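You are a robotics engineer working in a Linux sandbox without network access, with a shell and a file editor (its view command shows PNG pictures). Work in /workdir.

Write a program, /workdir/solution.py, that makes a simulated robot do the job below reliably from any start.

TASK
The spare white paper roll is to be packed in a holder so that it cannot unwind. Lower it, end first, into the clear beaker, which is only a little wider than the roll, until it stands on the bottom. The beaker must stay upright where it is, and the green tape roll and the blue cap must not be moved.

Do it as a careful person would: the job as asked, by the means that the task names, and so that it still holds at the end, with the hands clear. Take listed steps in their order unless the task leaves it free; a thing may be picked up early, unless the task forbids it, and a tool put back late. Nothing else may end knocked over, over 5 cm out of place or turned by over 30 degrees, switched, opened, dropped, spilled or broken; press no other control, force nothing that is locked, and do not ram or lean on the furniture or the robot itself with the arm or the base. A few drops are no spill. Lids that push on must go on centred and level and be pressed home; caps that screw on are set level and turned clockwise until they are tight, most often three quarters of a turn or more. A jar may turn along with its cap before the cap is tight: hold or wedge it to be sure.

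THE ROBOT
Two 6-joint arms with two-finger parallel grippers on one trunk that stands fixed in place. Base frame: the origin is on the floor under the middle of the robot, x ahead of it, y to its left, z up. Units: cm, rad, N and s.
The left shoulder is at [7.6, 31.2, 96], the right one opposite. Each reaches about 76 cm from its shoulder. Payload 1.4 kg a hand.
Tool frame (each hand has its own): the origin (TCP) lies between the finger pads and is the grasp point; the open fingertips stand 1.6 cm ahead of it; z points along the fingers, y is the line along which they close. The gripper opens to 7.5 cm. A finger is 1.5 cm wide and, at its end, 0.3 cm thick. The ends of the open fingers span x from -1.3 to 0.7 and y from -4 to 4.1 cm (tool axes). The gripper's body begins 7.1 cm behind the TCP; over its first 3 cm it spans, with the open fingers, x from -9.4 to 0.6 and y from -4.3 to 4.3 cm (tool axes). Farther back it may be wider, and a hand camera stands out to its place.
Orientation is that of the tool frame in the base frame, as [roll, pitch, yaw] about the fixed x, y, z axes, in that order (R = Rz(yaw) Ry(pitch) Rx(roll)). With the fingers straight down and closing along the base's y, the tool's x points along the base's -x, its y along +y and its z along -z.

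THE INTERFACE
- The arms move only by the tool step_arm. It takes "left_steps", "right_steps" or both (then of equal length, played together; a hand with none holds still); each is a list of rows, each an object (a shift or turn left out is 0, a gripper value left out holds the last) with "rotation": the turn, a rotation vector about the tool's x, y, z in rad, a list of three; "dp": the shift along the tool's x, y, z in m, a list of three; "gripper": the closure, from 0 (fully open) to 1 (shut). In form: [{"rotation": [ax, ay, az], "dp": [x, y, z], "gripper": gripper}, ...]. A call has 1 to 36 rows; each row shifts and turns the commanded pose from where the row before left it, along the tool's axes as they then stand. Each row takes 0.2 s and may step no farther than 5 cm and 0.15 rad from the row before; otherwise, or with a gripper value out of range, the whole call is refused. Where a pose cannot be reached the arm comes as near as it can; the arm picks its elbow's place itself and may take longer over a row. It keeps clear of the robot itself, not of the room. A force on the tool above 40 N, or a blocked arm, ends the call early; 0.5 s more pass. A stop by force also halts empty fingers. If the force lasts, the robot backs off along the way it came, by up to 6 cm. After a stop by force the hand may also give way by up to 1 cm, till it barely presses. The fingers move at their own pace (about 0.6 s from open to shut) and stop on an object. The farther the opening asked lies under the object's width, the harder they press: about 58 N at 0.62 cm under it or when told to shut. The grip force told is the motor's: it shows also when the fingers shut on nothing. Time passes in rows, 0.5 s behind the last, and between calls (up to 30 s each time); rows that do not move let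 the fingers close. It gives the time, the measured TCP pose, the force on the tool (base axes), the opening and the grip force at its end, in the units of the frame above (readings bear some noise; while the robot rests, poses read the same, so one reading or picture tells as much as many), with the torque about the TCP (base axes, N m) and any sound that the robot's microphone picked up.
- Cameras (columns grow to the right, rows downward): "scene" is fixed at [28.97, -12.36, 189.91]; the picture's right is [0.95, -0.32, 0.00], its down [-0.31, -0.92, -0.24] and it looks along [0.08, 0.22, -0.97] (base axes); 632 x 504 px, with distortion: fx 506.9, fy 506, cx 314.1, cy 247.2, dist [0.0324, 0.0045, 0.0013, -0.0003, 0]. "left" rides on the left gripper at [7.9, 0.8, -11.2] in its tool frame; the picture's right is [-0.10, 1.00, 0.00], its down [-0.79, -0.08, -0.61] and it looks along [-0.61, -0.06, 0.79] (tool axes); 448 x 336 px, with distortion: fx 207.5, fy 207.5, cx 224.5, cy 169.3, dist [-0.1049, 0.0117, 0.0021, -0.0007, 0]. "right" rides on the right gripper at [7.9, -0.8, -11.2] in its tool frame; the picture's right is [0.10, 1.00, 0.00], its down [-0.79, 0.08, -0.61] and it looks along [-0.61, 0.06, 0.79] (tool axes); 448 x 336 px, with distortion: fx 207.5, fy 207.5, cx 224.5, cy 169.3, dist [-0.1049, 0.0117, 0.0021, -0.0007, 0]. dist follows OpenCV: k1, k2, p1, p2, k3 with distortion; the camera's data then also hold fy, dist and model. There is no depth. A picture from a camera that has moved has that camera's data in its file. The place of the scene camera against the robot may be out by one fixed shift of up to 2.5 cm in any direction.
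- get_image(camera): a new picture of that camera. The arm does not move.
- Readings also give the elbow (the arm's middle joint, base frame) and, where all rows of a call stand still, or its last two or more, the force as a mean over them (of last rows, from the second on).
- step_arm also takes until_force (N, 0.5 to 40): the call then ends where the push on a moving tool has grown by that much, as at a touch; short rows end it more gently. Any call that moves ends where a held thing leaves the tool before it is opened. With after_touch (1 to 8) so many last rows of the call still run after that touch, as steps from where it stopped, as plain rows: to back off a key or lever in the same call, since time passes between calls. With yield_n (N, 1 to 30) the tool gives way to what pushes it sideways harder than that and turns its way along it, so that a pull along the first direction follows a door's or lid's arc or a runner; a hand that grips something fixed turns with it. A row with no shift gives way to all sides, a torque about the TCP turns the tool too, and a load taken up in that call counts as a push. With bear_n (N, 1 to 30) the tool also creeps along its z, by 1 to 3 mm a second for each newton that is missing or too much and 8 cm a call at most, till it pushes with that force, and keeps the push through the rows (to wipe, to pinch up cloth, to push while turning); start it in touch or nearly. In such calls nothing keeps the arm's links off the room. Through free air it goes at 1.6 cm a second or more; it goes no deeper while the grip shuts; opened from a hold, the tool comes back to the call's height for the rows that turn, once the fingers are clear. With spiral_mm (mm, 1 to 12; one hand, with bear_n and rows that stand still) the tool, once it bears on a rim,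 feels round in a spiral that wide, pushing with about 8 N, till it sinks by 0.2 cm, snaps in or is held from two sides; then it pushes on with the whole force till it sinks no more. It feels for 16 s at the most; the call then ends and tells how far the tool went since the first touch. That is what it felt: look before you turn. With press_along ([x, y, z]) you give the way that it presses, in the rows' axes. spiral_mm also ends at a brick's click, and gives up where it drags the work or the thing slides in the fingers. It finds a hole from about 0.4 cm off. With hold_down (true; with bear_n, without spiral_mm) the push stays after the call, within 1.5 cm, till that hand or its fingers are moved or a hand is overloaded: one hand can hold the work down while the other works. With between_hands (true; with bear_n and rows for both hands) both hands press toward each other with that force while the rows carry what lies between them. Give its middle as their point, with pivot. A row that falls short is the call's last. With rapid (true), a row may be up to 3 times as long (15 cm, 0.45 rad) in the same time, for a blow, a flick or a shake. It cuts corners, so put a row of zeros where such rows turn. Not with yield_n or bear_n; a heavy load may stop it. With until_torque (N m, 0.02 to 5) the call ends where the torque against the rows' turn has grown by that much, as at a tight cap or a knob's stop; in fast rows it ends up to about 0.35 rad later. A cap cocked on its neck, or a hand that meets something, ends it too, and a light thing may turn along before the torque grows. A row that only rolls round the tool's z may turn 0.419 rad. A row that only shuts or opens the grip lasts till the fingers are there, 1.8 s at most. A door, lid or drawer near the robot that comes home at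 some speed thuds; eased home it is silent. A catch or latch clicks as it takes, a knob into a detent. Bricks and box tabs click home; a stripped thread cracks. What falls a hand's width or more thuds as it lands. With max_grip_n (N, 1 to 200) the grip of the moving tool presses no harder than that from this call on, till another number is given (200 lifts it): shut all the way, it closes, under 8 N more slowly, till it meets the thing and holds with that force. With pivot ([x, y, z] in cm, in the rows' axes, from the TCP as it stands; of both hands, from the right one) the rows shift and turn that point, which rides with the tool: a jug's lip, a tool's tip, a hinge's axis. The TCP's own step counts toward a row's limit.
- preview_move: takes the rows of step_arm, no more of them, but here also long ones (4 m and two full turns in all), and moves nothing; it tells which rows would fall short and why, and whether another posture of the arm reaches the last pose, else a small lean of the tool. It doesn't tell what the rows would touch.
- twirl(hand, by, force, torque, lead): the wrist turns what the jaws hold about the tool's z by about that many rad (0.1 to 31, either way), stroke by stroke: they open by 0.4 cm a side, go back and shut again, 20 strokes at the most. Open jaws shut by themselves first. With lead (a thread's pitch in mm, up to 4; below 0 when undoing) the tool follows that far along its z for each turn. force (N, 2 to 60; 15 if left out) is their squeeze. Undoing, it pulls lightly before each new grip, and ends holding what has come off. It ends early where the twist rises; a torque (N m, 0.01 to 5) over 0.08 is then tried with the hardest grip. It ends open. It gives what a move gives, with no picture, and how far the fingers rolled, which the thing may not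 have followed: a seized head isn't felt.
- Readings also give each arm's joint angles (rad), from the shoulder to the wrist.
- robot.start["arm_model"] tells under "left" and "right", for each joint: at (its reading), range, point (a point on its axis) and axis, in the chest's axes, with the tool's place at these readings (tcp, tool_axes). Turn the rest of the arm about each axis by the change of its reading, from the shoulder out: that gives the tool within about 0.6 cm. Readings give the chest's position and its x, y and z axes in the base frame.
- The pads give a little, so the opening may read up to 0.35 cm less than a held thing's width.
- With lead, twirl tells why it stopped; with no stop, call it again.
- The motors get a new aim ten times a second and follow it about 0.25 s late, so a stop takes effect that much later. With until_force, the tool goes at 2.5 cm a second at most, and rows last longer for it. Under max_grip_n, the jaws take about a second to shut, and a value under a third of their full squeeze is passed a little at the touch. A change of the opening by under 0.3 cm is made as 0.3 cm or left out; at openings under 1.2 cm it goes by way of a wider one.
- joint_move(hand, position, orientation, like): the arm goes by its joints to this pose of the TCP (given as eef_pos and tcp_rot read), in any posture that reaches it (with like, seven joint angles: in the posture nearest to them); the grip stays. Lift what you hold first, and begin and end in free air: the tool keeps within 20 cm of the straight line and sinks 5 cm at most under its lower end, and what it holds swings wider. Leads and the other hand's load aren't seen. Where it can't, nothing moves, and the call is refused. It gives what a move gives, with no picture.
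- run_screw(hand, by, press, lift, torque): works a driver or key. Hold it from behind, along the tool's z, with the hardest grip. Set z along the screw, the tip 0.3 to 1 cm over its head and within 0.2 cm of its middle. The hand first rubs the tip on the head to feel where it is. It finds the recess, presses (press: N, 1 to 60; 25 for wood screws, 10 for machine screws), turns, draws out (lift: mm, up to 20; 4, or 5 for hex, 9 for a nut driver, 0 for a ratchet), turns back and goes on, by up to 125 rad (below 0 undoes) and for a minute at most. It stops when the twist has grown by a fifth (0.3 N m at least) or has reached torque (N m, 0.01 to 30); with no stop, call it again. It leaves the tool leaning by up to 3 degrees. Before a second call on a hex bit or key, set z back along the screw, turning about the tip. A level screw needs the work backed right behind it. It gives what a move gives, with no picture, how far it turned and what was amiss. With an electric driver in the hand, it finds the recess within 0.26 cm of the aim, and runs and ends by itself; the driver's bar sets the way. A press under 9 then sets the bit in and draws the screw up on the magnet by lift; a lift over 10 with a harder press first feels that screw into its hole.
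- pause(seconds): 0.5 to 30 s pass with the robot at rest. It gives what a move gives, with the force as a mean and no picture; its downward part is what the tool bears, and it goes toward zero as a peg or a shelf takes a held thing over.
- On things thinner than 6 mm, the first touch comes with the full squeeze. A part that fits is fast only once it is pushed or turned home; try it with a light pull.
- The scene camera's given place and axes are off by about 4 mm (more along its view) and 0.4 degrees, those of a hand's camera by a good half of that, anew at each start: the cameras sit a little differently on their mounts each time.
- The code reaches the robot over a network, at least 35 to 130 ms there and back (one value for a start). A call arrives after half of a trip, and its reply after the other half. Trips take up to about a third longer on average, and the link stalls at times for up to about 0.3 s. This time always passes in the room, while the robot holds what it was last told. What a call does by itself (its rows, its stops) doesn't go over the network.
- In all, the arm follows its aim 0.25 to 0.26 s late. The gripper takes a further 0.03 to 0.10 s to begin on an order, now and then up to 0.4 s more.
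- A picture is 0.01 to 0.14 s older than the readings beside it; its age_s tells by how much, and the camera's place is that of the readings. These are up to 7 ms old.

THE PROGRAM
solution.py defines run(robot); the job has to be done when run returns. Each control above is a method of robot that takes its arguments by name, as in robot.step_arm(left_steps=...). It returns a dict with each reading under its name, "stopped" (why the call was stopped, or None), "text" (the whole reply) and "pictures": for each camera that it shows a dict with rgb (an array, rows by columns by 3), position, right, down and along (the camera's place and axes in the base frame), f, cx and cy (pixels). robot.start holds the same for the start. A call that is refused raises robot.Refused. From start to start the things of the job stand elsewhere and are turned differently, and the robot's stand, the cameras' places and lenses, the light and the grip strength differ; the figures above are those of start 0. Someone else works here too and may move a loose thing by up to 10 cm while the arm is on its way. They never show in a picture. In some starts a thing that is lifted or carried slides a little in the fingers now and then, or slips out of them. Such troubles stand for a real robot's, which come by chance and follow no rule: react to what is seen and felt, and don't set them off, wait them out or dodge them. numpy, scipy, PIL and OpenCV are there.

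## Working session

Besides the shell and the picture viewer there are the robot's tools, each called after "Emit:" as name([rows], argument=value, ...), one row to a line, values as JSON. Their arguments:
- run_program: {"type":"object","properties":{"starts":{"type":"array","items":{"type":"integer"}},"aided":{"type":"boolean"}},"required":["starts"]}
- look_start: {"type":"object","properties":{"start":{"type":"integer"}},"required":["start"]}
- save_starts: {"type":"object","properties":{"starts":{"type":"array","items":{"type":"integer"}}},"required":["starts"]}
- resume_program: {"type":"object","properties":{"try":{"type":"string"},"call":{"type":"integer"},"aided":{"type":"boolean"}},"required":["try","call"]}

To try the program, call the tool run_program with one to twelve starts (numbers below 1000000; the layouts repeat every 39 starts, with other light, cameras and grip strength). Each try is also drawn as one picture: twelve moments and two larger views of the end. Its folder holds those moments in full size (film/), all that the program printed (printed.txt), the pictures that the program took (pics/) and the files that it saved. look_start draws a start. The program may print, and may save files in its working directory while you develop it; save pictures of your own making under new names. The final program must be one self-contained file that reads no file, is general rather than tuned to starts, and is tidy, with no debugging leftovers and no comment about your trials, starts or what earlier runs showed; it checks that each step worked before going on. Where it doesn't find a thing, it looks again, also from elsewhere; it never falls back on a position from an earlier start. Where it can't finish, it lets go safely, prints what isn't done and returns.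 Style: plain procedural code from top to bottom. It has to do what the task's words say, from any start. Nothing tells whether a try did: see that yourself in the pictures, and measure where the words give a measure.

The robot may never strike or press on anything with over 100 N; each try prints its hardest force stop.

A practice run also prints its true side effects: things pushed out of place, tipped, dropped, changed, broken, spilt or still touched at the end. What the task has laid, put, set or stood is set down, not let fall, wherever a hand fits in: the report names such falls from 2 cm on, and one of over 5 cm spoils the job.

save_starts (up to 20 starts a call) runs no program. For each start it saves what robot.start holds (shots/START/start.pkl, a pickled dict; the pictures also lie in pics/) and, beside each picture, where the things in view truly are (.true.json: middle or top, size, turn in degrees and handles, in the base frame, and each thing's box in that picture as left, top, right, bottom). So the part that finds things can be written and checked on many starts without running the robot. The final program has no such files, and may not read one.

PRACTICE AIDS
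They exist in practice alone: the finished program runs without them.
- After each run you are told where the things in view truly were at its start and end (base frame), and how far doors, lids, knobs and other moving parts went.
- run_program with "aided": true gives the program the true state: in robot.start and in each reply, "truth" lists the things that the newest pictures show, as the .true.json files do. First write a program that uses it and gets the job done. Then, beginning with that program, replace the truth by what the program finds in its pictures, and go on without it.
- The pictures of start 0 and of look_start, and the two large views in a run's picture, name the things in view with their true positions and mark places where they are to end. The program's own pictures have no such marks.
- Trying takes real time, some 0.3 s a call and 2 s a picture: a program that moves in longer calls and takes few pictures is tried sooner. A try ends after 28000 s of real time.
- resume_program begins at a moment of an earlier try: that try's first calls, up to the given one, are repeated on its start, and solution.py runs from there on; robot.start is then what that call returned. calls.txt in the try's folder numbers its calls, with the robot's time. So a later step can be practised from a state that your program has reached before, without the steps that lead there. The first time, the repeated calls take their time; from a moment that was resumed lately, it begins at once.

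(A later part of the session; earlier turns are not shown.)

```bash
cd /workdir; sed -n 420,895p dev/core.py
```

```text
def take_aim(arm):
    """Make the arm's aim known, by sending it to where it is."""
    position, angles = reading(arm, "eef_pos"), reading(arm, "tcp_rot")
    arm["reply"] = arm["robot"].joint_move(hand=arm["name"], position=position.tolist(), orientation=angles.tolist(),
                                           like=reading(arm, "joint angles").tolist())
    arm["aim"] = inverse_kinematics(position - arm["root"], Rotation.from_euler("xyz", angles).as_matrix())
    arm["sag"] = np.zeros(6)


def wake(robot, name, side):
    """Raise an arm clear of the bench and return what is known about it."""
    arm = {"robot": robot, "name": name, "side": side, "root": np.array([6.0, 30.0 * side, 96.0]),
           "reply": robot.start, "sightings": [], "slack": 0.0, "held": None}
    set_errors(arm, 0 * ERROR_SPREAD)
    position, axes = tool_pose(arm)
    view = make_view(robot.start["pictures"][name])
    arm["camera"] = axes.T @ (view["position"] - position), view["axes"] @ axes
    rise = max(100.5 - position[2], 0)
    count = int(rise / 2.5) + 1
    play(arm, [{"dp": (axes.T @ UP * rise / count / 100).tolist(), "gripper": 0}] * count)
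    take_aim(arm)
    move(arm, position * [1, 1, 0] + 113 * UP, hand_axes(UP, outward(arm, position), 60))
    rest(arm)
    calibrate_camera(arm)
    return arm


# ---------------------------------------------------------------- looking

def scene_view(robot):
    return make_view(robot.get_image(camera="scene")["pictures"]["scene"])


def hand_view(arm, picture=None):
    """A picture from the hand's camera, placed in the tool frame."""
    view = make_view(picture or arm["robot"].get_image(camera=arm["name"])["pictures"][arm["name"]])
    view["position"], view["axes"] = arm["camera"]
    return view


def calibrate_camera(arm):
    """Find where the camera sits on its mount from the outline of the open fingers."""
    views = [hand_view(arm, arm["robot"].start["pictures"][arm["name"]]), hand_view(arm)]
    lines = np.array([[np.interp(np.linspace(0, len(corners) - 1, 25), range(len(corners)), k)
                       for k in np.transpose(corners)] for corners in FINGER_EDGES]).transpose(0, 2, 1)
    lines = np.concatenate([lines, lines * [1, -1, 1]])

    def score(blur, x):
        return np.mean([edge(view, blur, line - x[:, None]) for view in views for line in lines], 0)

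    arm["camera"] = arm["camera"][0] + best_fit(score, [0.7, 0.7, 0.7], 1000)[0], arm["camera"][1]


def calibrate_arm(arm):
    """Find the arm's errors and the things' places that agree best with all that its camera has seen."""
    things = list({thing["name"]: thing for thing, *_ in arm["sightings"]}.values())
    spread = np.concatenate([ERROR_SPREAD, np.repeat([thing["doubt"] for thing in things], 2)])

    def misfit(x):
        set_errors(arm, x * spread)
        parts = [x]
        for thing, shift in zip(things, (x * spread)[len(ERROR_SPREAD):].reshape(-1, 2)):
            thing["centre"] = thing["found"] + [*shift, 0]
        for thing, q, centre, axis in arm["sightings"]:
            position, axes = pose_at(arm, q)
            off, ray = axes.T @ (thing["centre"] - position) - centre, centre - arm["camera"][0]
            distance, along = np.linalg.norm(ray), off @ unit(ray)
            parts += [np.arcsinh(part) for part in ((off - along * unit(ray)) / (0.06 + 0.003 * distance),
                                                    [along / (0.0006 * distance ** 2)], (axes @ axis)[:2] / 0.02)]
        return np.concatenate(parts)

    misfit(least_squares(misfit, 0 * spread).x)


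def grips_roll(arm):
    return 4.8 < reading(arm, "gripper_width") < 5.8


def check_held(arm):
    """Measure how the roll lies in the fingers; return the view, with the roll hidden."""
    if not grips_roll(arm):
        raise RuntimeError("the roll isn't in the fingers")
    view = hand_view(arm)
    centre, axis, score = fit_pose(roll_score, view, arm["held"][0] * [1, 0, 1], unit(arm["held"][1] * [1, 0, 1]),
                                   [1.2, 0.1, 1.2], [0.2, 0.015])
    if score < 0.4:
        raise RuntimeError("the roll can't be seen in the fingers")
    arm["held"] = centre, axis
    hide_roll(view, centre, axis)
    return view


def sight(arm, thing, shift, least):
    """Look for a thing near its place, and say whether it is there. One that stands calibrates the arm."""
    view = check_held(arm) if arm["held"] else hand_view(arm)
    expected = to_tool(arm, thing["centre"], thing["axis"])
    lean = 0.03 * shift + (0 if thing["stands"] else 0.06)
    centre, axis, score = fit_pose(thing["score"], view, *expected, shift, lean, int(2000 * (1 + shift)))
    if score < least or np.abs(centre - expected[0]).max() > 1.27 * shift:
        return False
    if thing["stands"]:
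        arm["sightings"].append((thing, joints(arm), centre, axis))
        calibrate_arm(arm)
    else:
        thing["centre"], axis = from_tool(arm, centre, axis)
        thing["axis"] = unit(2 * thing["axis"] + axis)
    return True


def viewing_pose(arm, target, spin, nearest=20):
    """The nearest pose, with the wrist turned by spin, whose camera sees the target from well above."""
    place, camera_axes = arm["camera"]
    ray = unit(np.array([-0.5 * np.sign(spin), -0.4, 1])) @ camera_axes
    for distance in range(nearest, 60, 2):
        for pitch in range(55, 0, -5):
            position = target
            for _ in range(4):
                axes = hand_axes(UP, outward(arm, position), pitch) @ turn(UP, spin)
                position = target - axes @ (place + distance * ray)
            if (reachable(arm, position, axes, 0.25) and lowest_point(arm, position, axes) > CLEAR_Z + 1
                    and 0.45 < -axes[2] @ ray < 0.8):
                return position, axes
    raise RuntimeError("there is no place to look from")


def survey(arm, thing, shifts=(5, 2.5)):
    """Look at a thing from one side after another until it has been seen within each of these shifts of its place."""
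    seen = 0
    for spin in (70, -70, 55, -55):
        travel(arm, *viewing_pose(arm, thing["centre"], spin))
        seen += sight(arm, thing, shifts[seen], thing["plain_to_hand"])
        if seen == len(shifts):
            return
    raise RuntimeError(f"the {thing['name']} isn't where it was expected")


def overview(arm, spin):
    """A picture of the whole bench from a hand's camera, placed in the base frame."""
    travel(arm, *viewing_pose(arm, np.array([62.0, 8.0 + 12 * arm["side"], BENCH_Z]), spin, 36))
    view = hand_view(arm)
    position, axes = tool_pose(arm)
    view["position"], view["axes"] = position + axes @ view["position"], view["axes"] @ axes.T
    rest(arm)
    return view


def locate(arms, kinds):
    """Find a thing on the bench: with the scene camera, failing that with each hand's camera from two sides."""
    for arm, spin in [(None, 0)] * 2 + [(arm, spin) for spin in (80, -80) for arm in arms]:
        view = overview(arm, spin) if arm else scene_view(arms[0]["robot"])
        for kind in kinds:
            centre, axis, score = scan_bench(kind, view, 2 if arm else 0.01)
            if score > kind["plain"]:
                centre[2] = kind["z"]
                return {**kind, "found": centre, "centre": centre, "doubt": 3 if arm else kind["doubt"],
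                        "axis": UP if kind["stands"] else unit(axis * [1, 1, 0])}
    raise RuntimeError(f"the {kinds[0]['name']} can't be found")


BEAKER = {"name": "beaker", "score": beaker_score, "z": RIM_Z, "axes": [UP], "stands": True,
          "step": 0.4, "plain": 1.03, "plain_to_hand": 1.2, "doubt": 0.5}
STANDING_ROLL = {"name": "roll", "score": roll_score, "z": BENCH_Z + ROLL_H / 2, "axes": [UP], "stands": True,
                 "step": 0.7, "plain": 2.2, "plain_to_hand": 1.8, "doubt": 3}
LYING_ROLL = {**STANDING_ROLL, "z": BENCH_Z + ROLL_R, "axes": [turn(UP, yaw)[0] for yaw in range(0, 180, 20)],
              "stands": False, "plain": 1.9, "plain_to_hand": 1.4}


# ---------------------------------------------------------------- planning
# A grip is a pitch, the fingertips' depth past the roll's end, and how far they go past its axis.

def grip_pose(centre, axis, forward, grip):
    """The tool's pose for a grip on the end of the roll that the axis points to."""
    pitch, depth, past = grip
    axes = hand_axes(axis, forward, pitch)
    return centre + (ROLL_H / 2 - depth) * axis + past * basis(axis, forward)[:, 0] - axes @ TIP, axes


def grip_depth(held):
    return ROLL_H / 2 - (TIP - held[0]) @ held[1]


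def grip_pitch(held):
    return np.degrees(np.arctan2(-held[1][2], -held[1][0]))


def planned_hold(grip):
    """The roll's centre and axis in the tool frame with this grip."""
    position, axes = grip_pose(np.zeros(3), UP, np.array([1.0, 0.0, 0.0]), grip)
    return -axes.T @ position, axes.T @ UP


def lowering_pose(arm, held, rim, gap):
    """The tool's pose with the fingers this far over the rim and the roll as true as the reach allows; or None."""
    forward = outward(arm, rim)
    options = [(tilt, back) for tilt in range(-3, 17) for back in (0, 0.15, 0.3)]
    for tilt, back in sorted(options, key=lambda option: abs(option[0]) + 25 * option[1]):
        axis = turn(np.cross(UP, forward), -tilt) @ UP
        axes = basis(axis, forward) @ basis(held[1], UP).T
        foot = axes @ held[0] - ROLL_H / 2 * axis
        height = gap - (FINGER_UNDERSIDE @ axes[2]).min()
        ahead = max(-height - foot[2], 0) * np.tan(np.radians(tilt)) - back
        position = rim + ahead * forward - foot * [1, 1, 0] + height * UP
        if abs(ahead) < 0.31 and reachable(arm, position, axes) and lowest_point(arm, position, axes) > BENCH_Z:
            return position, axes
    return None


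def can_lower(arm, held, rim):
    """Whether the arm gets the roll, held like this, over the beaker and well down into it."""
    return (grip_depth(held) < END_GRIP + 0.35 and grip_pitch(held) < 60
            and all(lowering_pose(arm, held, rim, gap) for gap in (6, WIDEST_GAP)))


def lowering_grips(arm, rim):
    """The grips with which the arm can lower the roll into the beaker, steepest first."""
    grips = []
    for pitch in range(42, 2, -2):
        held = planned_hold((pitch, END_GRIP, 0.2))
        axes = basis(UP, outward(arm, rim)) @ basis(held[1], UP).T
        spare = min(pitch / 12 - 0.6, 1.2)
        if reachable(arm, rim + spare * outward(arm, rim) + ROLL_H / 2 * UP - axes @ held[0], axes):
            grips.append((pitch, END_GRIP, 0.2))
    flat = [(2, END_GRIP - 0.15, past) for past in (0.2, 0, -0.25, -0.5)]
    grips += [grip for grip in flat if lowering_pose(arm, planned_hold(grip), rim + 0.3 * outward(arm, rim), RIM_GAP)]
    return grips or [grip for grip in flat[-1:] if can_lower(arm, planned_hold(grip), rim)]


def room_from_beaker(position, axes, rim):
    points = position + HAND_BALLS[:, :3] @ axes.T - rim
    beside, above = np.hypot(points[:, 0], points[:, 1]) - BEAKER_R - 0.4, points[:, 2]
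    return (np.hypot(np.maximum(beside, 0), np.maximum(above, 0)) - HAND_BALLS[:, 3]).min()


def plan_pick(arm, roll, rim, view):
    """The roll's end, the direction and the grip to pick it up with, if possible one that serves for lowering too."""
    if roll["stands"]:
        grips = [grip for grip in lowering_grips(arm, rim) if grip[0] > 36] + CARRYING_GRIPS
        ways = [(UP, turn(UP, heading) @ outward(arm, roll["centre"])) for heading in (0, -15, 15, -30, 30, -50, 50)]
    else:
        grips = [(pitch, 3.1, 1.2) for pitch in (-25, -35, -45)]
        ways = [(end, turn(end, lean) @ -UP) for lean in (0, -15, 15) for end in (roll["axis"], -roll["axis"])]
    for room in (2.5, 1.0):
        for grip in grips:
            for axis, forward in ways:
                position, axes = grip_pose(roll["centre"], axis, forward, grip)
                path = [position + shift for shift in (0.8 * outward(arm, position), 2 * UP, -6 * axes[:, 2])]
                camera = position + axes @ arm["camera"][0]
                if (all(reachable(arm, point, axes) and room_from_beaker(point, axes, rim) > room for point in path)
                        and (camera[2] > BENCH_Z + 5.7 or clutter(view, [camera]) < 0.2)):
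                    return axis, forward, grip
    return None


# ---------------------------------------------------------------- the steps

def close_in(arm, roll, forward, grip):
    """Bring the open fingers round the roll by sight and grip it."""
    for back in (6, 3, 0, 0, 0, 0):
        position, axes = grip_pose(roll["centre"], roll["axis"], forward, grip)
        settle(arm, position - back * axes[:, 2], axes, 0.1 + 0.07 * back)
        if not sight(arm, roll, 0.7 + 0.15 * back, 0.5 + 0.08 * back):
            raise RuntimeError("the roll isn't where it was expected")
        off = grip_pose(roll["centre"], roll["axis"], forward, grip)[0] - tool_pose(arm)[0]
        if np.linalg.norm(off) < 0.25 and abs(off @ roll["axis"]) < 0.15:
            break
    set_opening(arm, 6)
    set_opening(arm, 0)
    if not grips_roll(arm):
        raise RuntimeError("the fingers missed the roll")
    arm["held"] = to_tool(arm, roll["centre"], roll["axis"] * np.sign(grip[0]))


def pick(arm, roll, axis, forward, grip):
    roll["axis"] = axis
    position, axes = grip_pose(roll["centre"], axis, forward, grip)
    travel(arm, position + 6 * UP - 6 * axes[:, 2], axes)
    close_in(arm, roll, forward, grip)
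    rise_clear(arm)
    check_held(arm)


def hand_over(giver, taker, rim):
    """Pass the roll in the air: the other hand takes its free end, if it can with a grip for lowering."""
    facing = 35 < grip_pitch(giver["held"]) < 62
    grip = next((grip for grip in lowering_grips(taker, rim) if facing and grip[0] < 35), PASSING_GRIP)
    *place, twist = FACE_TO_FACE if facing else CROSSWISE
    centre, axis, forward = np.array(place) * [1, giver["side"], 1]
    axes = basis(-unit(axis), turn(unit(axis), twist * giver["side"]) @ -forward) @ basis(giver["held"][1], UP).T
    travel(giver, centre - axes @ giver["held"][0], axes)
    check_held(giver)
    centre, gripped_end = from_tool(giver, *giver["held"])
    roll = {**LYING_ROLL, "centre": centre, "axis": -gripped_end}
    position, axes = grip_pose(centre, roll["axis"], forward, grip)
    travel(taker, position + 2 * axis - 6 * axes[:, 2], axes)
    try:
        if not sight(taker, roll, 3, 0.6):
            raise RuntimeError("the roll can't be seen in the other hand")
        close_in(taker, roll, forward, grip)
    except RuntimeError:
        let_go(taker)
        rest(taker)
        raise
    let_go(giver)
    rest(giver)
    check_held(taker)


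def let_go(arm):
    """Open the fingers and draw them back."""
    set_opening(arm, 7.5)
    arm["held"] = None
    position, axes = tool_pose(arm)
    for back in (3, 6.5):
        move(arm, position - back * axes[:, 2], axes)


def lower_to(arm, rim, gap, within):
    pose = lowering_pose(arm, arm["held"], rim, gap)
    if pose is None:
        raise RuntimeError("the beaker is out of reach")
    settle(arm, *pose, within)


def enter(arm, beaker):
    """Get the roll's foot into the beaker's mouth, feeling along the arm if it catches; return the mouth's place."""
    entry = ROLL_H - grip_depth(arm["held"])
    for shift in (0, 0.35, -0.35):
        rim = beaker["centre"] + shift * outward(arm, beaker["centre"])
        try:
            for gap in (entry + 0.7, entry + 0.1, entry - 0.6, entry - 1.3):
                lower_to(arm, rim, gap, [0.15, 0.15, 0.45])
            return rim
        except RuntimeError as trouble:
            print(f"Trouble at the beaker's mouth: {trouble}.")
            move(arm, tool_pose(arm)[0] + UP, tool_pose(arm)[1])
    raise RuntimeError("the roll doesn't go into the beaker")


def lower_in(arm, beaker):
    """Lower the roll into the beaker until the fingers are at the rim, and let it go."""
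    # A nearly level hand sees the rim edge on, and only faintly.
    if grip_pitch(arm["held"]) < 20:
        survey(arm, beaker, [1.2])
    hover = lowering_pose(arm, arm["held"], beaker["centre"], 6)
    if hover is None:
        raise RuntimeError("the beaker is out of reach")
    travel(arm, hover[0] + 1.5 * UP - 7 * outward(arm, hover[0]), hover[1])
    check_held(arm)
    lower_to(arm, beaker["centre"], ROLL_H - grip_depth(arm["held"]) + 1.4, 0.5)
    if not sight(arm, beaker, 0.9, 0.5 + grip_pitch(arm["held"]) / 70):
        raise RuntimeError("the beaker isn't where it was expected")
    rim = enter(arm, beaker)
    gaps = np.arange(RIM_GAP, WIDEST_GAP, 0.2)
    last = next((gap for gap in gaps if lowering_pose(arm, arm["held"], rim, gap)), WIDEST_GAP)
    for gap in np.arange(last + 0.5, 2.7, 0.9)[::-1]:
        lower_to(arm, rim, gap, [0.15, 0.15, 0.45])
    lower_to(arm, rim, last, 0.15)
    set_opening(arm, 6.2)
    set_opening(arm, 4.2)
    if grips_roll(arm):
        raise RuntimeError("the roll doesn't slide down")
    arm["held"] = None
    rise_clear(arm)
    set_opening(arm, 7.5)


def check_packed(arm, beaker):
    """Make sure that the roll stands on the bottom of the upright beaker."""
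    sunk = RIM_Z - FLOOR_Z - ROLL_H / 2
    for spin in (70, -70, 55):
        travel(arm, *viewing_pose(arm, beaker["centre"], spin))
        view = hand_view(arm)
        rim, axis, rim_fit = fit_pose(beaker_score, view, *to_tool(arm, beaker["centre"], UP), 1.5, 0.05)
        centre, _, roll_fit = fit_pose(roll_score, view, rim - sunk * axis, axis, 1.5, 0.1)
        if rim_fit > 0.9 and roll_fit > 1.2 and abs((rim - centre) @ axis - sunk) < 1:
            return
    raise RuntimeError("the roll can't be seen on the bottom of the beaker")


def put_down(arm):
    """Set the roll down on the barest piece of the bench that the arm reaches."""
    view, (centre, axis), options = scene_view(arm["robot"]), arm["held"], []
    pitch = 55 if grip_pitch(arm["held"]) > 90 else max(grip_pitch(arm["held"]), 28)
    for spot in (np.array([x, y, BENCH_Z]) for x in range(52, 72, 2) for y in range(-12, 32, 2)):
        forward = outward(arm, spot)
        axes = hand_axes(UP, forward, pitch)
        upright = abs(axes[2] @ axis)
        position = spot + (ROLL_H / 2 * upright + ROLL_R * np.sqrt(1 - upright ** 2)) * UP - axes @ centre
        if reachable(arm, position + 4 * UP, axes):
            options.append((clutter(view, [spot - back * forward for back in (-3, 3, 9, 14)]), position, axes))
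    _, position, axes = min(options, key=lambda option: option[0])
    travel(arm, position + 10 * UP - 4 * outward(arm, position), axes)
    for height in (4, 1, 0, 0):
        move(arm, position + height * UP, axes)
    let_go(arm)


def withdraw(arms):
    """Take both hands clear of the bench; one that still has the roll keeps it."""
    for arm in arms:
        play(arm, [{}])
        if not (arm["held"] and grips_roll(arm)):
            arm["held"] = None
            set_opening(arm, 7.5)
        rise_clear(arm)
        take_aim(arm)
        rest(arm)


def fetch_roll(arms, beaker):
    """Pick the roll up from the bench, unless it is in the beaker; return the arms, the one used first."""
    roll = locate(arms, [STANDING_ROLL, LYING_ROLL])
    arms = sorted(arms, key=lambda arm: np.linalg.norm(roll["centre"] - arm["root"]))
    if np.linalg.norm((roll["centre"] - beaker["centre"])[:2]) < 3:
        survey(arms[0], beaker)
        return arms
    view = scene_view(arms[0]["robot"])
    for arm, other in (arms, arms[::-1]):
        survey(arm, beaker)
        survey(arm, roll)
        plan = plan_pick(arm, roll, beaker["centre"], view)
        if plan is None:
            rest(arm)
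            continue
        if not can_lower(arm, planned_hold(plan[2]), beaker["centre"]):
            rest(arm)
            survey(other, beaker)
            rest(other)
        pick(arm, roll, *plan)
        return arm, other
    raise RuntimeError("the roll can't be reached")


def pack_roll(arms):
    """One go at the whole job, from wherever the roll now is."""
    for arm in arms:
        arm["sightings"] = []
        set_errors(arm, 0 * ERROR_SPREAD)
    beaker = locate(arms, [BEAKER])
    if any(arm["held"] for arm in arms):
        arm, other = arms if arms[0]["held"] else arms[::-1]
        survey(arm, beaker)
    else:
        arm, other = fetch_roll(arms, beaker)
    for _ in range(3):
        if not arm["held"] or can_lower(arm, arm["held"], beaker["centre"]):
            break
        if not other["sightings"]:
            rest(arm)
            survey(other, beaker)
            rest(other)
        if not any(lowering_grips(hand, beaker["centre"]) for hand in arms):
            raise RuntimeError("the beaker is out of reach")
        hand_over(arm, other, beaker["centre"])
        arm, other = other, arm
    if arm["held"]:
        lower_in(arm, beaker)
    check_packed(arm, beaker)
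    rest(arm)


def run(robot):
    arms = [wake(robot, "left", 1), wake(robot, "right", -1)]
    for _ in range(ATTEMPTS):
        try:
            pack_roll(arms)
            print("Done: the roll stands on the bottom of the beaker.")
            return
        except (RuntimeError, robot.Refused) as trouble:
            print(f"Trouble: {trouble}.")
            withdraw(arms)
    for arm in arms:
        if arm["held"]:
            put_down(arm)
    withdraw(arms)
    print("Not done: the roll doesn't stand in the beaker.")
```

```bash
cd /workdir; cat dev/wrap.py; cat dev/build.sh; cat dev/rep.sh; cat dev/show.py; cat dev/q30.py
```

```text
# ================= development wrapper =================
import pickle as _pk, traceback as _tb
np.set_printoptions(precision=2, suppress=True, linewidth=200)
_LOG = []; _S = {"truth": {}, "pic": None, "arm": None}
class _Spy:
    def __init__(s, r):
        s._r = r; s.start = dict(r.start); s.Refused = r.Refused
        if r.start["time"] > 1: s.start["pictures"] = {c: r.get_image(camera=c)["pictures"][c] for c in ("left", "right")}
    def __getattr__(s, n):
        f = getattr(s._r, n)
        def g(**k):
            r = f(**k)
            if n == "get_image":
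                _S["truth"] = {t["name"]: t for t in r.get("truth", [])}; _S["pic"] = r["pictures"][k["camera"]]; _S["cam"] = k["camera"]
                if k["camera"] == "scene": _LOG.append(dict(kind="scene", cam="scene", pic=_S["pic"], truth=_S["truth"]))
            else:
                _S["t"] = r.get("time")
                if "reach" in r["text"]: print("   !! reach", [l for l in r["text"].split("\n") if "reach" in l])
                if r.get("stopped"): print("   !! stopped", r["stopped"])
                snd = [l for l in r["text"].split("\n") if "sound" in l.lower() or "thud" in l]
                if snd: print("   !! sound", snd)
            return r
        return g
def _true(kind):
    T = _S["truth"]
    if kind == "roll_score" and "paper roll" in T: return np.array(T["paper roll"]["centre"], float) + [0, 0, .03]
    if kind == "beaker_score" and "lab beaker" in T:
        b = T["lab beaker"]; y = np.radians(b["yaw"]); return np.array(b["centre"]) + [.2 * np.cos(y), .2 * np.sin(y), 4.8]
def _wrap(name, after=None, before=None):
    f = globals()[name]
    def g(*a, **k):
        if before: before(*a, **k)
        r = f(*a, **k)
        if after: after(r, *a, **k)
        return r
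    globals()[name] = g
_wrap("hand_view", lambda r, arm, *a: _S.update(arm=arm))
def _fit(r, score, view, centre, axis, shift, lean, tries=0):
    if tries == 1000: return
    t = _true(score.__name__); arm = _S["arm"]; hand = _S["cam"] != "scene"
    w, wa = from_tool(arm, *r[:2]) if hand else r[:2]
    p, pa = from_tool(arm, centre, axis) if hand else (centre, axis)
    print(f"  fit#{len(_LOG)} {_S['cam']} {score.__name__[:4]} s={r[2]:.2f} at", w, "moved", w - p, "daxis", wa - pa, "err", None if t is None else w - t)
    _LOG.append(dict(kind=score.__name__, cam=_S["cam"], pic=_S["pic"], pos=view["position"], axes=view["axes"], clear=view["clear"] > .5, prior=(centre, axis, shift, lean), fit=r, truth=_S["truth"],
                     q=joints(arm) if hand else None, errors=(arm["errors"].copy(), arm["drift"], arm["origin"]) if hand else None, held=arm["held"] if hand else None, true=t))
_wrap("fit_pose", _fit)
def _scan(r, kind, view, *a):
    score = kind["score"]
    t = _true(score.__name__); print(f"  scan#{len(_LOG)}", score.__name__, r[0], r[1], "s=%.2f" % r[2], "err", None if t is None else r[0] - t)
    _LOG.append(dict(kind=score.__name__, cam=_S["cam"], pic=_S["pic"], pos=view["position"], axes=view["axes"], clear=view["clear"] > .5, prior=None, fit=r, truth=_S["truth"], true=t))
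_wrap("scan_bench", _scan)
_wrap("calibrate_arm", lambda r, arm: print("     errors", np.degrees(arm["errors"][:6]), "drift", arm["drift"], "origin", arm["origin"] - arm["root"], "thing", arm["sightings"][-1][0]["centre"]))
_E = []
_wrap("move", lambda r, arm, p, a: _E.append(tool_pose(arm)[0] - p))
_wrap("settle", lambda r, arm, p, a, w=0: print("  settle", p, [round(float(np.linalg.norm(e)), 2) for e in _E], "first", _E[0], "last", _E[-1], "F", reading(arm, "force"), "q3 %.2f" % joints(arm)[2], "pitch %.1f" % np.degrees(np.arcsin(-a[2, 2]))), lambda *a: _E.clear())
_settle = settle
def settle(arm, p, a, w):
    try: return _settle(arm, p, a, w)
    except RuntimeError:
        print("  FAILED settle", p, np.array(_E).round(2).tolist(), "F", reading(arm, "force"), "q", joints(arm), "goal", joints_for(arm, p, a), "aim", arm["aim"], "sag", arm["sag"] * 1000); raise
_wrap("check_held", lambda r, arm: print("  held", arm["name"], arm["held"][0], "pitch %.1f depth %.2f w" % (grip_pitch(arm["held"]), grip_depth(arm["held"])), reading(arm, "gripper_width"), "t", _S["t"]))
_wrap("plan_pick", lambda r, *a: print("  plan", r and (r[1], r[2])))
_wrap("sight", lambda r, arm, thing, *a: r or print("  !! not seen", thing["name"], a, "#", len(_LOG) - 1))
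_wrap("calibrate_camera", lambda r, arm: print("  camera", arm["camera"][0]))
def _opening(arm, w):
    if w == 6.2 and "truth" in arm["robot"].start:
        v = hand_view(arm); r, b = _true("roll_score"), _true("beaker_score")
        _LOG.append(dict(kind="none", cam=_S["cam"], pic=_S["pic"], pos=v["position"], axes=v["axes"], truth=_S["truth"], q=joints(arm), held=arm["held"], true=r))
        if r is not None and b is not None: print("  RELEASE roll-rim", r - b, "tilts", _S["truth"]["paper roll"]["tilt"], _S["truth"]["lab beaker"]["tilt"], "fall %.1f" % (r[2] - 93.25), "meant", from_tool(arm, *arm["held"])[0] - arm["sightings"][-1][0]["centre"], "depth %.2f" % grip_depth(arm["held"]))
_wrap("set_opening", lambda r, arm, w: print("  opening", w, reading(arm, "gripper_width")), _opening)
for _n in ("pick", "hand_over", "survey", "lower_in", "close_in", "check_packed", "put_down", "withdraw", "overview"):
    _wrap(_n, None, lambda *a, _n=_n: print("==", _n, _S.get("t"), a[3] if _n == "close_in" else ""))
ATTEMPTS = 4
_run = run
def run(robot):
    import io, contextlib, sys
    out = io.StringIO()
    with contextlib.redirect_stdout(out):
        try: _run(_Spy(robot))
        except Exception: _tb.print_exc(file=sys.stdout)
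    open("out.txt", "w").write(out.getvalue())
    print("\n".join(l[:150] for l in out.getvalue().split("\n") if any(k in l for k in ("RELEASE", "TROUBLE", "!!", "Error", "plan", "close_in", "Trouble", "Done", "Not done"))))
    _pk.dump(_LOG, open("log.pkl", "wb"))
#!/bin/sh
cd /workdir; cat dev/core.py dev/wrap.py > solution.py; python3 -c "import solution"
#!/bin/sh
# short report of runs matching a prefix
cd /workdir; for r in runs/$1*; do echo "## $r"; grep -E "RELEASE|TROUBLE|!!|== (pick|hand_over)|Error|plan|beak|held|NOTE" $r/out.txt | sed 's/lean[^t]*t /t /; s/np.float64//g; s/array//g' | cut -c1-${2:-170}; done
import sys,pickle;sys.path.insert(0,'dev')
from core import *
from mont import mont
def view_of(e):
    v=make_view(e['pic']);v['position'],v['axes']=e['pos'],e['axes']
    if 'clear' in e:v['clear']=e['clear'].astype(np.float32)
    return v
def outline(v,kind,c,a):
    c,a=c[None],a[None];near,side,rise,away=facing_camera(v,c,a);ang=np.linspace(-np.pi,np.pi,41)[None];s=np.linspace(0,1,10)[:,None]
    if kind=='roll_score':
        half=np.arccos(np.minimum(ROLL_R/away,.999));t=np.linspace(-1,1,17)
        A,B=[ring(c+k*a*ROLL_H/2,near,side,ROLL_R,half*t)[0] for k in(-1,1)]
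        return np.vstack([A,B,A[0]*s+B[0]*(1-s),A[-1]*s+B[-1]*(1-s)])
    e=ring(c,near,side,WALL_R,np.arccos(np.minimum(WALL_R/away,.999))*[-1,1])[0]
    return np.vstack([ring(c,near,side,RIM_R,ang)[0],e[0]-9*s*a,e[1]-9*s*a])
def tile(e,fit=None,size=440,full=False):
    v=view_of(e);rgb=e['pic']['rgb'][...,::-1];fit=fit or e.get('fit')
    if fit is None or full: ctr,half=np.array([224,168.]),224
    if fit is not None:
        px=project(v,outline(v,e['kind'],fit[0],fit[1]))
        if not full: ctr=(px.min(0)+px.max(0))/2;half=max((px.max(0)-px.min(0)).max()*.5+25,45)
    S=size/2/half;M=np.array([[S,0,size/2-S*ctr[0]],[0,S,size/2-S*ctr[1]]])
    im=cv2.warpAffine(np.ascontiguousarray(rgb),M,(size,size),flags=cv2.INTER_CUBIC)
    if fit is not None:
        for p in px@M[:,:2].T+M[:,2]: cv2.circle(im,(int(p[0]*8),int(p[1]*8)),10,(0,0,255),-1,cv2.LINE_AA,3)
    return im
if __name__=='__main__':
    import glob
    ims=[];lab=[];full='-f' in sys.argv
    for a in [a for a in sys.argv[1:] if a!='-f']:
        run,ks=a.split(':');L=pickle.load(open(glob.glob(f'runs/{run}/log.pkl')[0],'rb'))
        for k in (range(len(L)) if ks=='' else map(int,ks.split(','))): ims.append(tile(L[k],full=full));lab.append(f'{run[-8:]} #{k}')
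    cv2.imwrite('dev/m.png',mont(ims,min(4,len(ims)),lab))
from q21 import *
import pickle,time
for deg in (-7,0,5):
  for side in (1,-1):
    arm=mk(side,deg); st=pickle.load(open('../shots/0/start.pkl','rb')); name='left' if side>0 else 'right'
    a2={"reply":st,"name":name,"side":side,"slack":0,"root":arm['root']}; set_errors(a2,0*ERROR_SPREAD); p,A=tool_pose(a2); v=make_view(st['pictures'][name]); arm['camera']=A.T@(v['position']-p),v['axes']@A
    if deg==0: print(arm['camera'][0])
    for t in ([80,-8,99.5],[80,25,92.8],[50,35,92.8],[50,-15,92.8],[45,0,92.8],[88,0,92.8]):
        o=[]
        for spin in (70,-70,55,-55,40):
            try: p,A=viewing_pose(arm,np.array(t),spin); o.append('%.0f'%np.linalg.norm(p+A@arm['camera'][0]-t))
            except RuntimeError: o.append('--')
        print(deg,side,t,*o,end=' | ')
    print()
```

```bash
cd /workdir/dev; sed -i 's/(70,-70,55,-55,40)/(70,-70,85,-85,55,-55)/' q30.py; sed -n 1,20p q21.py; python3 q30.py | tail -8
```

```text
import sys,pickle,glob,json; sys.path.insert(0,'.')
from core import *
np.set_printoptions(precision=2, suppress=True, linewidth=220)
def things(s):
    T=json.load(open(f'../shots/{s}/pics/000_scene.true.json')); T=T if isinstance(T,list) else T.get('things',T)
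    return {t['name']:t for t in T}
def mk(side,deg):
    arm={"root":np.array([6.,30*side,96]),"side":side,"held":None}; e=0*ERROR_SPREAD; e[3]=np.radians(deg); set_errors(arm,e); return arm
if __name__=="__main__":
  rows=[]
  for s in range(39):
    b=things(s)['lab beaker']; y=np.radians(b['yaw']); rim=np.array(b['centre'])+[.2*np.cos(y),.2*np.sin(y),0]; rim[2]=RIM_Z
    d=[np.hypot(*(rim[:2]-[6,30*k])) for k in (1,-1)]; rows.append((min(d),max(d),s,1 if d[0]<d[1] else -1,rim))
  for d,d2,s,side,rim in sorted(rows,key=lambda r:-r[0])[:14]:
    out=[]
    for deg in (2,0,-1,-2,-3,-4,-5,-6):
        arm=mk(side,deg); g=lowering_grips(arm,rim); out.append('%d:%s'%(deg,'-' if not g else '%d/%.1f%s'%(g[0][0],g[0][2],'' if lowering_pose(arm,planned_hold(g[0]),rim,RIM_GAP) else 'p')))
    print(s,'%.1f %.1f'%(d,d2),side,rim,*out)
  arm=mk(1,-4)
  for el in (1.5,.9,.7,.6,.55,.5,.45):
-7 1 [80, -8, 99.5] 38 46 32 38 46 -- | -7 1 [80, 25, 92.8] 30 30 28 28 30 34 | -7 1 [50, 35, 92.8] 26 26 28 28 26 26 | -7 1 [50, -15, 92.8] 26 26 28 28 26 28 | -7 1 [45, 0, 92.8] 26 26 28 28 26 26 | -7 1 [88, 0, 92.8] 40 46 36 40 46 -- | 
-7 -1 [80, -8, 99.5] 34 28 28 24 -- 34 | -7 -1 [80, 25, 92.8] 52 48 46 42 -- 54 | -7 -1 [50, 35, 92.8] 32 30 30 30 38 32 | -7 -1 [50, -15, 92.8] 26 26 28 28 26 26 | -7 -1 [45, 0, 92.8] 26 26 28 28 26 26 | -7 -1 [88, 0, 92.8] 44 40 40 36 -- 46 | 
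[  7.57   0.7  -11.03]
0 1 [80, -8, 99.5] 32 38 26 32 38 -- | 0 1 [80, 25, 92.8] 28 28 28 28 28 30 | 0 1 [50, 35, 92.8] 26 26 28 28 26 26 | 0 1 [50, -15, 92.8] 26 26 28 28 26 28 | 0 1 [45, 0, 92.8] 26 26 28 28 26 26 | 0 1 [88, 0, 92.8] 34 38 34 34 38 58 | 
[  7.69  -0.75 -10.94]
0 -1 [80, -8, 99.5] 26 22 20 20 48 28 | 0 -1 [80, 25, 92.8] 48 42 42 36 -- 48 | 0 -1 [50, 35, 92.8] 30 30 28 28 34 30 | 0 -1 [50, -15, 92.8] 26 26 28 28 26 26 | 0 -1 [45, 0, 92.8] 26 26 28 28 26 26 | 0 -1 [88, 0, 92.8] 38 34 34 34 58 40 | 
5 1 [80, -8, 99.5] 30 36 24 30 36 -- | 5 1 [80, 25, 92.8] 28 28 28 28 28 30 | 5 1 [50, 35, 92.8] 26 26 28 28 26 26 | 5 1 [50, -15, 92.8] 26 26 28 28 26 28 | 5 1 [45, 0, 92.8] 26 26 28 28 26 26 | 5 1 [88, 0, 92.8] 34 36 32 34 36 54 | 
5 -1 [80, -8, 99.5] 24 20 20 20 42 26 | 5 -1 [80, 25, 92.8] 46 40 40 36 -- 46 | 5 -1 [50, 35, 92.8] 30 28 28 28 32 30 | 5 -1 [50, -15, 92.8] 26 26 28 28 26 26 | 5 -1 [45, 0, 92.8] 26 26 28 28 26 26 | 5 -1 [88, 0, 92.8] 36 32 34 32 54 38 | 
```

```bash
cd /workdir; sed -i 's/for spin in (70, -70, 55, -55):/for spin in (70, -70, 85, -85):/; s/for spin in (70, -70, 55):/for spin in (70, -70, 85):/' dev/core.py; grep -n "for spin in" dev/core.py; sh dev/build.sh
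```

```text
548:    for spin in (70, -70, 85, -85):
568:    for arm, spin in [(None, 0)] * 2 + [(arm, spin) for spin in (80, -80) for arm in arms]:
789:    for spin in (70, -70, 85):
```

Emit:
run_program(starts=[3,42,57,53,44,20], aided=true)

```text
start 3: the program ran to its end; ended at 599 s after 201 calls; force stops 0; side effects: none; picture: runs/023_start3/film.png
truly, at the start (base frame, cm): paper roll middle [50.7, 15.8, 92.8], turned -145.0 degrees; lab beaker middle [69.4, 3.3, 94.7], turned 62.0 degrees; insulating tape middle [73.8, 31.9, 90.9], turned 117.0 degrees; cap middle [58.0, 31.8, 91.3], turned -90.0 degrees; blue crate middle [55.5, -48.5, 95.2], turned -90.0 degrees
truly, at the end (base frame, cm): paper roll middle [69.2, 3.6, 93.2], turned 27.0 degrees; lab beaker middle [69.4, 3.3, 94.7], turned 62.0 degrees; insulating tape middle [73.8, 31.9, 90.9], turned 117.0 degrees; cap middle [58.0, 31.8, 91.3], turned -90.0 degrees; blue crate middle [55.5, -48.5, 95.2], turned -90.0 degrees
  plan (array([ 0.95, -0.3 ,  0.  ]), (50, 2.5, 0.2))
== close_in 157.9 (50, 2.5, 0.2)
   !! stopped stopped in row 8 (left hand): the held thing left the tool; the commanded pose is now the measured one
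   !! sound ['heard: thud']
Trouble: the left arm was stopped: stopped in row 8 (left hand): the held thing left the tool; the commanded pose is now the measured one.
  plan (array([ 0.23,  0.12, -0.97]), (-35, 3.1, 1.2))
== close_in 361.6 (-35, 3.1, 1.2)
== close_in 417.5 (42, 2.2, 0.2)
== close_in 488.8 (22, 1.2, 0.2)
  RELEASE roll-rim [-0.29  0.12 -1.17] tilts 180 0 fall 5.1 meant [ 0.   -0.08 -1.17] depth 1.31
Done: the roll stands on the bottom of the beaker.

start 42: the program ran to its end; ended at 314 s after 109 calls; force stops 0; side effects: none; picture: runs/023_start42/film.png
truly, at the start (base frame, cm): paper roll middle [50.7, 15.8, 92.8], turned -145.0 degrees; lab beaker middle [69.4, 3.3, 94.7], turned 62.0 degrees; insulating tape middle [73.8, 31.9, 90.9], turned 117.0 degrees; cap middle [58.0, 31.8, 91.3], turned -90.0 degrees; blue crate middle [55.5, -48.5, 95.2], turned -90.0 degrees
truly, at the end (base frame, cm): paper roll middle [70.4, 3.6, 93.2], turned -26.0 degrees; lab beaker middle [70.0, 3.5, 94.7], turned 55.0 degrees; insulating tape middle [73.8, 31.9, 90.9], turned 117.0 degrees; cap middle [58.0, 31.8, 91.3], turned -90.0 degrees; blue crate middle [55.5, -48.5, 95.2], turned -90.0 degrees
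  plan (array([ 0.95, -0.3 ,  0.  ]), (50, 2.5, 0.2))
== close_in 157.4 (50, 2.5, 0.2)
== close_in 203.6 (12, 1.2, 0.2)
  RELEASE roll-rim [ 0.01 -0.08 -1.67] tilts 179 0 fall 4.6 meant [ 0.08  0.01 -1.37] depth 1.20
Done: the roll stands on the bottom of the beaker.

start 57: the program ran to its end; ended at 318 s after 112 calls; force stops 0; side effects: none; picture: runs/023_start57/film.png
truly, at the start (base frame, cm): paper roll middle [53.9, 12.9, 92.8], turned -42.0 degrees; lab beaker middle [71.4, 1.2, 94.7], turned -145.0 degrees; insulating tape middle [71.5, 29.8, 90.9], turned 15.0 degrees; cap middle [63.0, 23.1, 91.3], turned -90.0 degrees; blue crate middle [60.5, -43.5, 95.2], turned -90.0 degrees
truly, at the end (base frame, cm): paper roll middle [71.5, 0.9, 93.2], turned -131.0 degrees; lab beaker middle [71.4, 1.2, 94.7], turned -145.0 degrees; insulating tape middle [71.5, 29.8, 90.9], turned 15.0 degrees; cap middle [63.0, 23.1, 91.3], turned -90.0 degrees; blue crate middle [60.5, -43.5, 95.2], turned -90.0 degrees
  plan (array([ 0.94, -0.33,  0.  ]), (50, 2.5, 0.2))
== close_in 156.9 (50, 2.5, 0.2)
== close_in 205.2 (10, 1.2, 0.2)
  RELEASE roll-rim [ 0.26 -0.19 -1.57] tilts 179 0 fall 4.7 meant [ 0.03 -0.08 -1.33] depth 1.14
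Done: the roll stands on the bottom of the beaker.

start 53: the program ran to its end; ended at 328 s after 118 calls; force stops 0; side effects: none; picture: runs/023_start53/film.png
truly, at the start (base frame, cm): paper roll middle [59.8, 20.6, 92.8], turned 103.0 degrees; lab beaker middle [80.3, -8.6, 94.7], turned -115.0 degrees; insulating tape middle [80.6, 25.4, 90.9], turned 169.0 degrees; cap middle [68.5, 21.5, 91.3], turned -90.0 degrees
truly, at the end (base frame, cm): paper roll middle [80.3, -9.0, 93.2], turned 84.0 degrees; lab beaker middle [80.3, -8.6, 94.7], turned -115.0 degrees; insulating tape middle [80.6, 25.4, 90.9], turned 169.0 degrees; cap middle [68.5, 21.5, 91.3], turned -90.0 degrees; blue crate middle [60.5, -63.5, 95.2], turned -90.0 degrees
  plan (array([ 0.99, -0.17,  0.  ]), (50, 2.5, 0.2))
== close_in 158.3 (50, 2.5, 0.2)
== close_in 204.4 (2, 1.05, 0.2)
  RELEASE roll-rim [ 0.18 -0.12 -1.57] tilts 179 0 fall 4.7 meant [ 0.08  0.04 -1.3 ] depth 1.01
Done: the roll stands on the bottom of the beaker.

start 44: the program ran to its end; ended at 308 s after 108 calls; force stops 0; side effects: none; picture: runs/023_start44/film.png
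truly, at the start (base frame, cm): paper roll middle [56.8, 10.0, 92.8], turned 115.0 degrees; lab beaker middle [63.0, -2.4, 94.7], turned -171.0 degrees; insulating tape middle [80.8, 14.9, 90.9], turned -134.0 degrees; cap middle [63.0, 24.3, 91.3], turned -90.0 degrees; blue crate middle [60.5, -43.5, 95.2], turned -90.0 degrees
truly, at the end (base frame, cm): paper roll middle [63.1, -2.3, 93.2], turned 69.0 degrees; lab beaker middle [63.1, -2.4, 94.7], turned -170.0 degrees; insulating tape middle [80.8, 14.9, 90.9], turned -134.0 degrees; cap middle [63.0, 24.3, 91.3], turned -90.0 degrees; blue crate middle [60.5, -43.5, 95.2], turned -90.0 degrees
  plan (array([ 0.94, -0.35,  0.  ]), (50, 2.5, 0.2))
== close_in 151.5 (50, 2.5, 0.2)
== close_in 203.9 (32, 1.2, 0.2)
  RELEASE roll-rim [ 0.1  -0.17 -1.37] tilts 178 0 fall 4.9 meant [ 0.11 -0.07 -1.29] depth 1.15
Done: the roll stands on the bottom of the beaker.

start 20: the program ran to its end; ended at 328 s after 111 calls; force stops 0; side effects: none; picture: runs/023_start20/film.png
truly, at the start (base frame, cm): paper roll middle [61.8, 8.4, 92.8], turned 8.0 degrees; lab beaker middle [79.8, -7.6, 94.7], turned 26.0 degrees; insulating tape middle [76.0, 13.9, 90.9], turned 164.0 degrees; cap middle [68.0, 27.7, 91.3], turned -90.0 degrees
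truly, at the end (base frame, cm): paper roll middle [80.3, -7.5, 93.2], turned 166.0 degrees; lab beaker middle [79.9, -7.6, 94.7], turned 25.0 degrees; insulating tape middle [76.0, 13.9, 90.9], turned 164.0 degrees; cap middle [68.0, 27.7, 91.3], turned -90.0 degrees
  plan (array([ 0.93, -0.37,  0.  ]), (50, 2.5, 0.2))
== close_in 159.9 (50, 2.5, 0.2)
== close_in 210.4 (2, 1.05, -0.5)
  RELEASE roll-rim [-0.58 -0.28  0.63] tilts 168 0 fall 6.9 meant [-0.5  -0.23  1.03] depth 0.97
Done: the roll stands on the bottom of the beaker.
```

View /workdir/runs/023_start3/film.png

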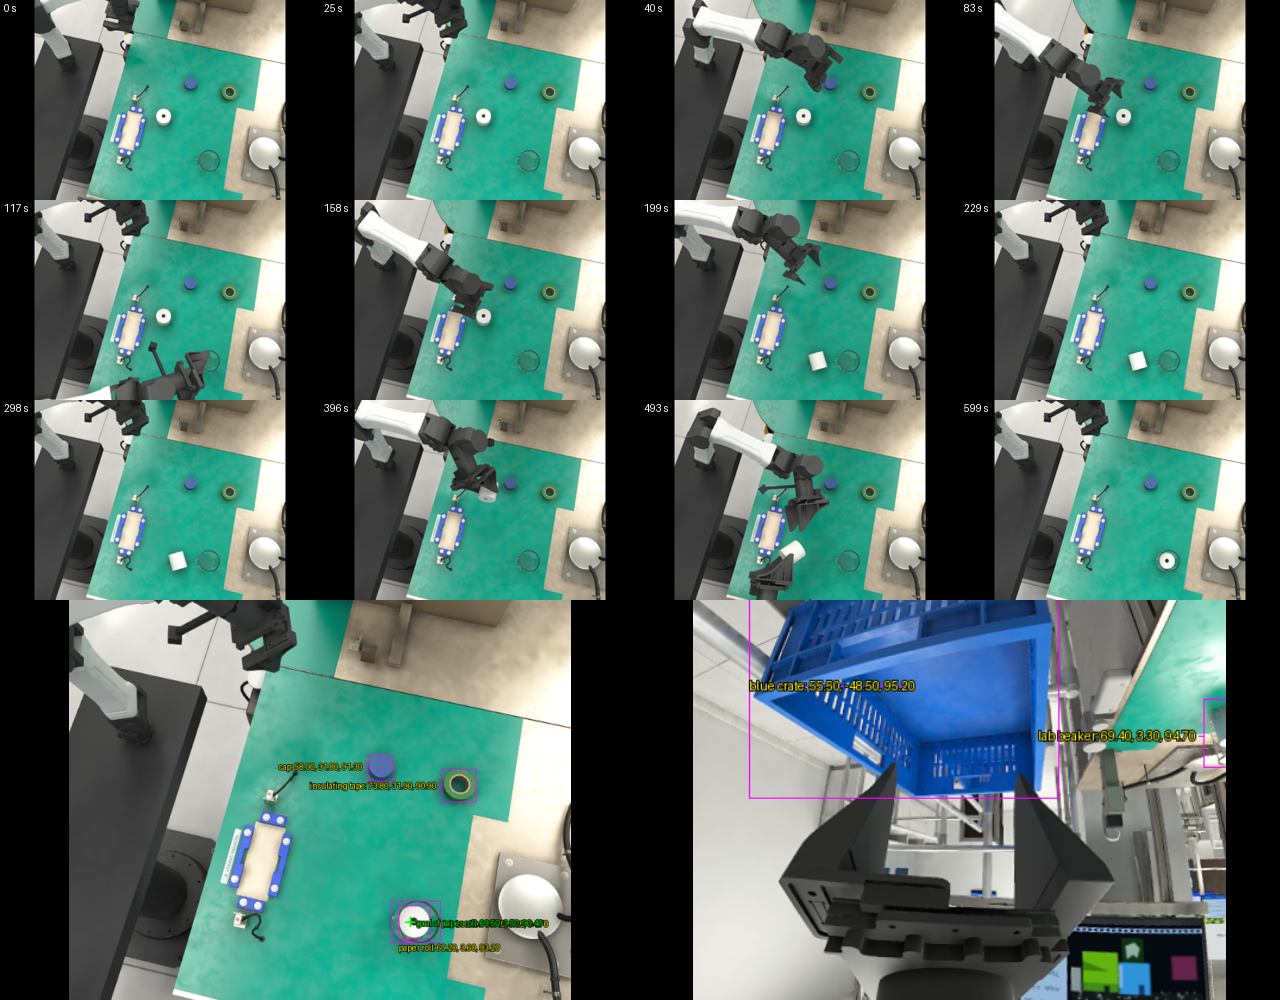

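```bash
cd /workdir; cut -c1-230 runs/023_start42/out.txt | sed -n '/== hand_over/,$p'
```

```text
== hand_over 175.9 
  fit#15 left roll s=1.84 at [ 49.99  -0.88 112.23] moved [ 0.01  0.01 -0.01] daxis [ 0.01  0.01 -0.01] err [-0.01  0.32  0.3 ]
  held left [ 0.94 -0.01  1.75] pitch 50.2 depth 2.48 w 5.38 t 187.5
  fit#16 right roll s=1.75 at [ 50.46  -0.45 111.67] moved [ 0.46  0.44 -0.56] daxis [-0.02 -0.02 -0.02] err [ 0.46  0.75 -0.16]
== close_in 203.6 (12, 1.2, 0.2)
  settle [ 48.66  -8.24 112.63] [0.29] first [ 0.06 -0.16  0.24] last [ 0.06 -0.16  0.24] F [8.  0.3 1.9] q3 1.74 pitch 12.7
  fit#17 right roll s=1.90 at [ 50.5   -0.47 111.74] moved [ 0.04 -0.02  0.07] daxis [-0.02 -0.01 -0.02] err [ 0.5   0.83 -0.09]
  settle [ 50.04  -5.67 112.03] [0.09] first [-0.09  0.01 -0.01] last [-0.09  0.01 -0.01] F [-4.9 -2.2 -0.6] q3 1.69 pitch 12.7
  fit#18 right roll s=1.90 at [ 50.49  -0.38 111.71] moved [-0.01  0.09 -0.03] daxis [-0. -0. -0.] err [ 0.49  0.92 -0.12]
  settle [ 51.41  -3.01 111.33] [0.08] first [-0.08 -0.01  0.02] last [-0.08 -0.01  0.02] F [-5.  -1.9 -0.9] q3 1.62 pitch 12.7
  fit#19 right roll s=1.88 at [ 50.45  -0.39 111.78] moved [-0.03 -0.02  0.08] daxis [-0.02 -0.01 -0.01] err [0.45 0.91 0.05]
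  opening 6 6.01
  opening 0 5.41
  opening 7.5 7.49
  fit#20 right roll s=1.65 at [ 50.35  -0.47 111.95] moved [-0.13 -0.08  0.1 ] daxis [-0.01 -0.01 -0.  ] err [0.35 0.73 0.22]
  held right [2.29 0.03 1.58] pitch 12.9 depth 1.16 w 5.41 t 240.9
== lower_in 240.9 
== survey 240.9 
  fit#21 right roll s=1.72 at [ 66.03   5.42 108.39] moved [ 0.16 -0.03  0.05] daxis [ 0.  0. -0.] err [0.43 0.52 0.16]
  held right [2.16 0.04 1.69] pitch 12.6 depth 1.26 w 5.41 t 252.4
  fit#22 right beak s=2.62 at [69.59  4.03 99.62] moved [-0.03  0.06  0.12] daxis [ 0. -0. -0.] err [0.09 0.55 0.12]
     errors [ 0.02 -0.02 -0.04 -2.66  0.01 -2.52] drift [-1.41  0.2   0.29] origin [-0.02  0.41  0.  ] thing [69.59  3.98 99.5 ]
  fit#23 right roll s=1.24 at [ 63.3    0.82 105.45] moved [-0.07 -0.01 -0.05] daxis [ 0.03  0.02 -0.  ] err [0.3  0.52 0.22]
  held right [2.22 0.02 1.64] pitch 10.4 depth 1.20 w 5.41 t 262.6
  settle [ 68.52   3.41 106.23] [0.53] first [-0.19  0.07  0.49] last [-0.19  0.07  0.49] F [-6.4 -4.1 -3.8] q3 0.64 pitch 10.4
  fit#24 right roll s=1.24 at [ 69.42   4.09 104.26] moved [-0.    0.03  0.01] daxis [-0. -0. -0.] err [0.32 0.49 0.33]
  held right [2.21 0.03 1.65] pitch 10.5 depth 1.20 w 5.41 t 269.1
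  fit#25 right beak s=1.04 at [70.17  4.31 99.37] moved [ 0.58  0.33 -0.13] daxis [ 0.02 -0.   -0.  ] err [ 0.68  0.83 -0.13]
     errors [ 0.03  0.   -0.06 -2.88  0.11 -2.68] drift [-1.53  0.16  0.28] origin [-0.02  0.38  0.  ] thing [69.59  3.98 99.5 ]
  settle [ 68.52   3.4  105.53] [0.6, 0.14] first [-0.31  0.02  0.51] last [-0.09  0.07 -0.08] F [2.8 2.9 0.5] q3 0.63 pitch 10.5
  settle [ 68.52   3.4  104.93] [0.13] first [-0.08  0.1  -0.04] last [-0.08  0.1  -0.04] F [6.  3.9 0.7] q3 0.68 pitch 10.5
  settle [ 68.52   3.4  104.23] [0.12] first [-0.05 -0.02 -0.11] last [-0.05 -0.02 -0.11] F [3.3 1.9 0.2] q3 0.71 pitch 10.5
  settle [ 68.52   3.4  103.53] [0.18] first [ 0.06 -0.08  0.15] last [ 0.06 -0.08  0.15] F [4.8 2.8 0.5] q3 0.74 pitch 10.5
  settle [ 68.52   3.4  102.88] [0.15] first [ 0.05 -0.13  0.05] last [ 0.05 -0.13  0.05] F [3.6 0.7 0.6] q3 0.78 pitch 10.5
  settle [ 68.52   3.4  101.98] [0.16, 0.07] first [-0.01 -0.16  0.  ] last [ 0.06 -0.04 -0.01] F [-1.7 -1.2 -0.4] q3 0.83 pitch 10.5
  settle [ 68.52   3.4  101.08] [0.2] first [ 0.05  0.04 -0.19] last [ 0.05  0.04 -0.19] F [-3.7 -3.2  0.1] q3 0.86 pitch 10.5
  settle [ 68.52   3.4  100.58] [0.06] first [0.06 0.   0.02] last [0.06 0.   0.02] F [-5.6 -3.1  0. ] q3 0.88 pitch 10.5
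  RELEASE roll-rim [ 0.01 -0.08 -1.67] tilts 179 0 fall 4.6 meant [ 0.08  0.01 -1.37] depth 1.20
  opening 6.2 6.2
  opening 4.2 4.19
  opening 7.5 7.49
== check_packed 288.2 
  fit#27 right beak s=2.55 at [70.01  4.13 99.5 ] moved [0.41 0.15 0.  ] daxis [ 0.02  0.   -0.  ] err [-0.11  0.47  0.  ]
  fit#28 right roll s=2.25 at [70.27  4.   93.35] moved [ 0.36 -0.11  0.09] daxis [-0.01  0.02 -0.  ] err [-0.13  0.4   0.12]
Done: the roll stands on the bottom of the beaker.
```

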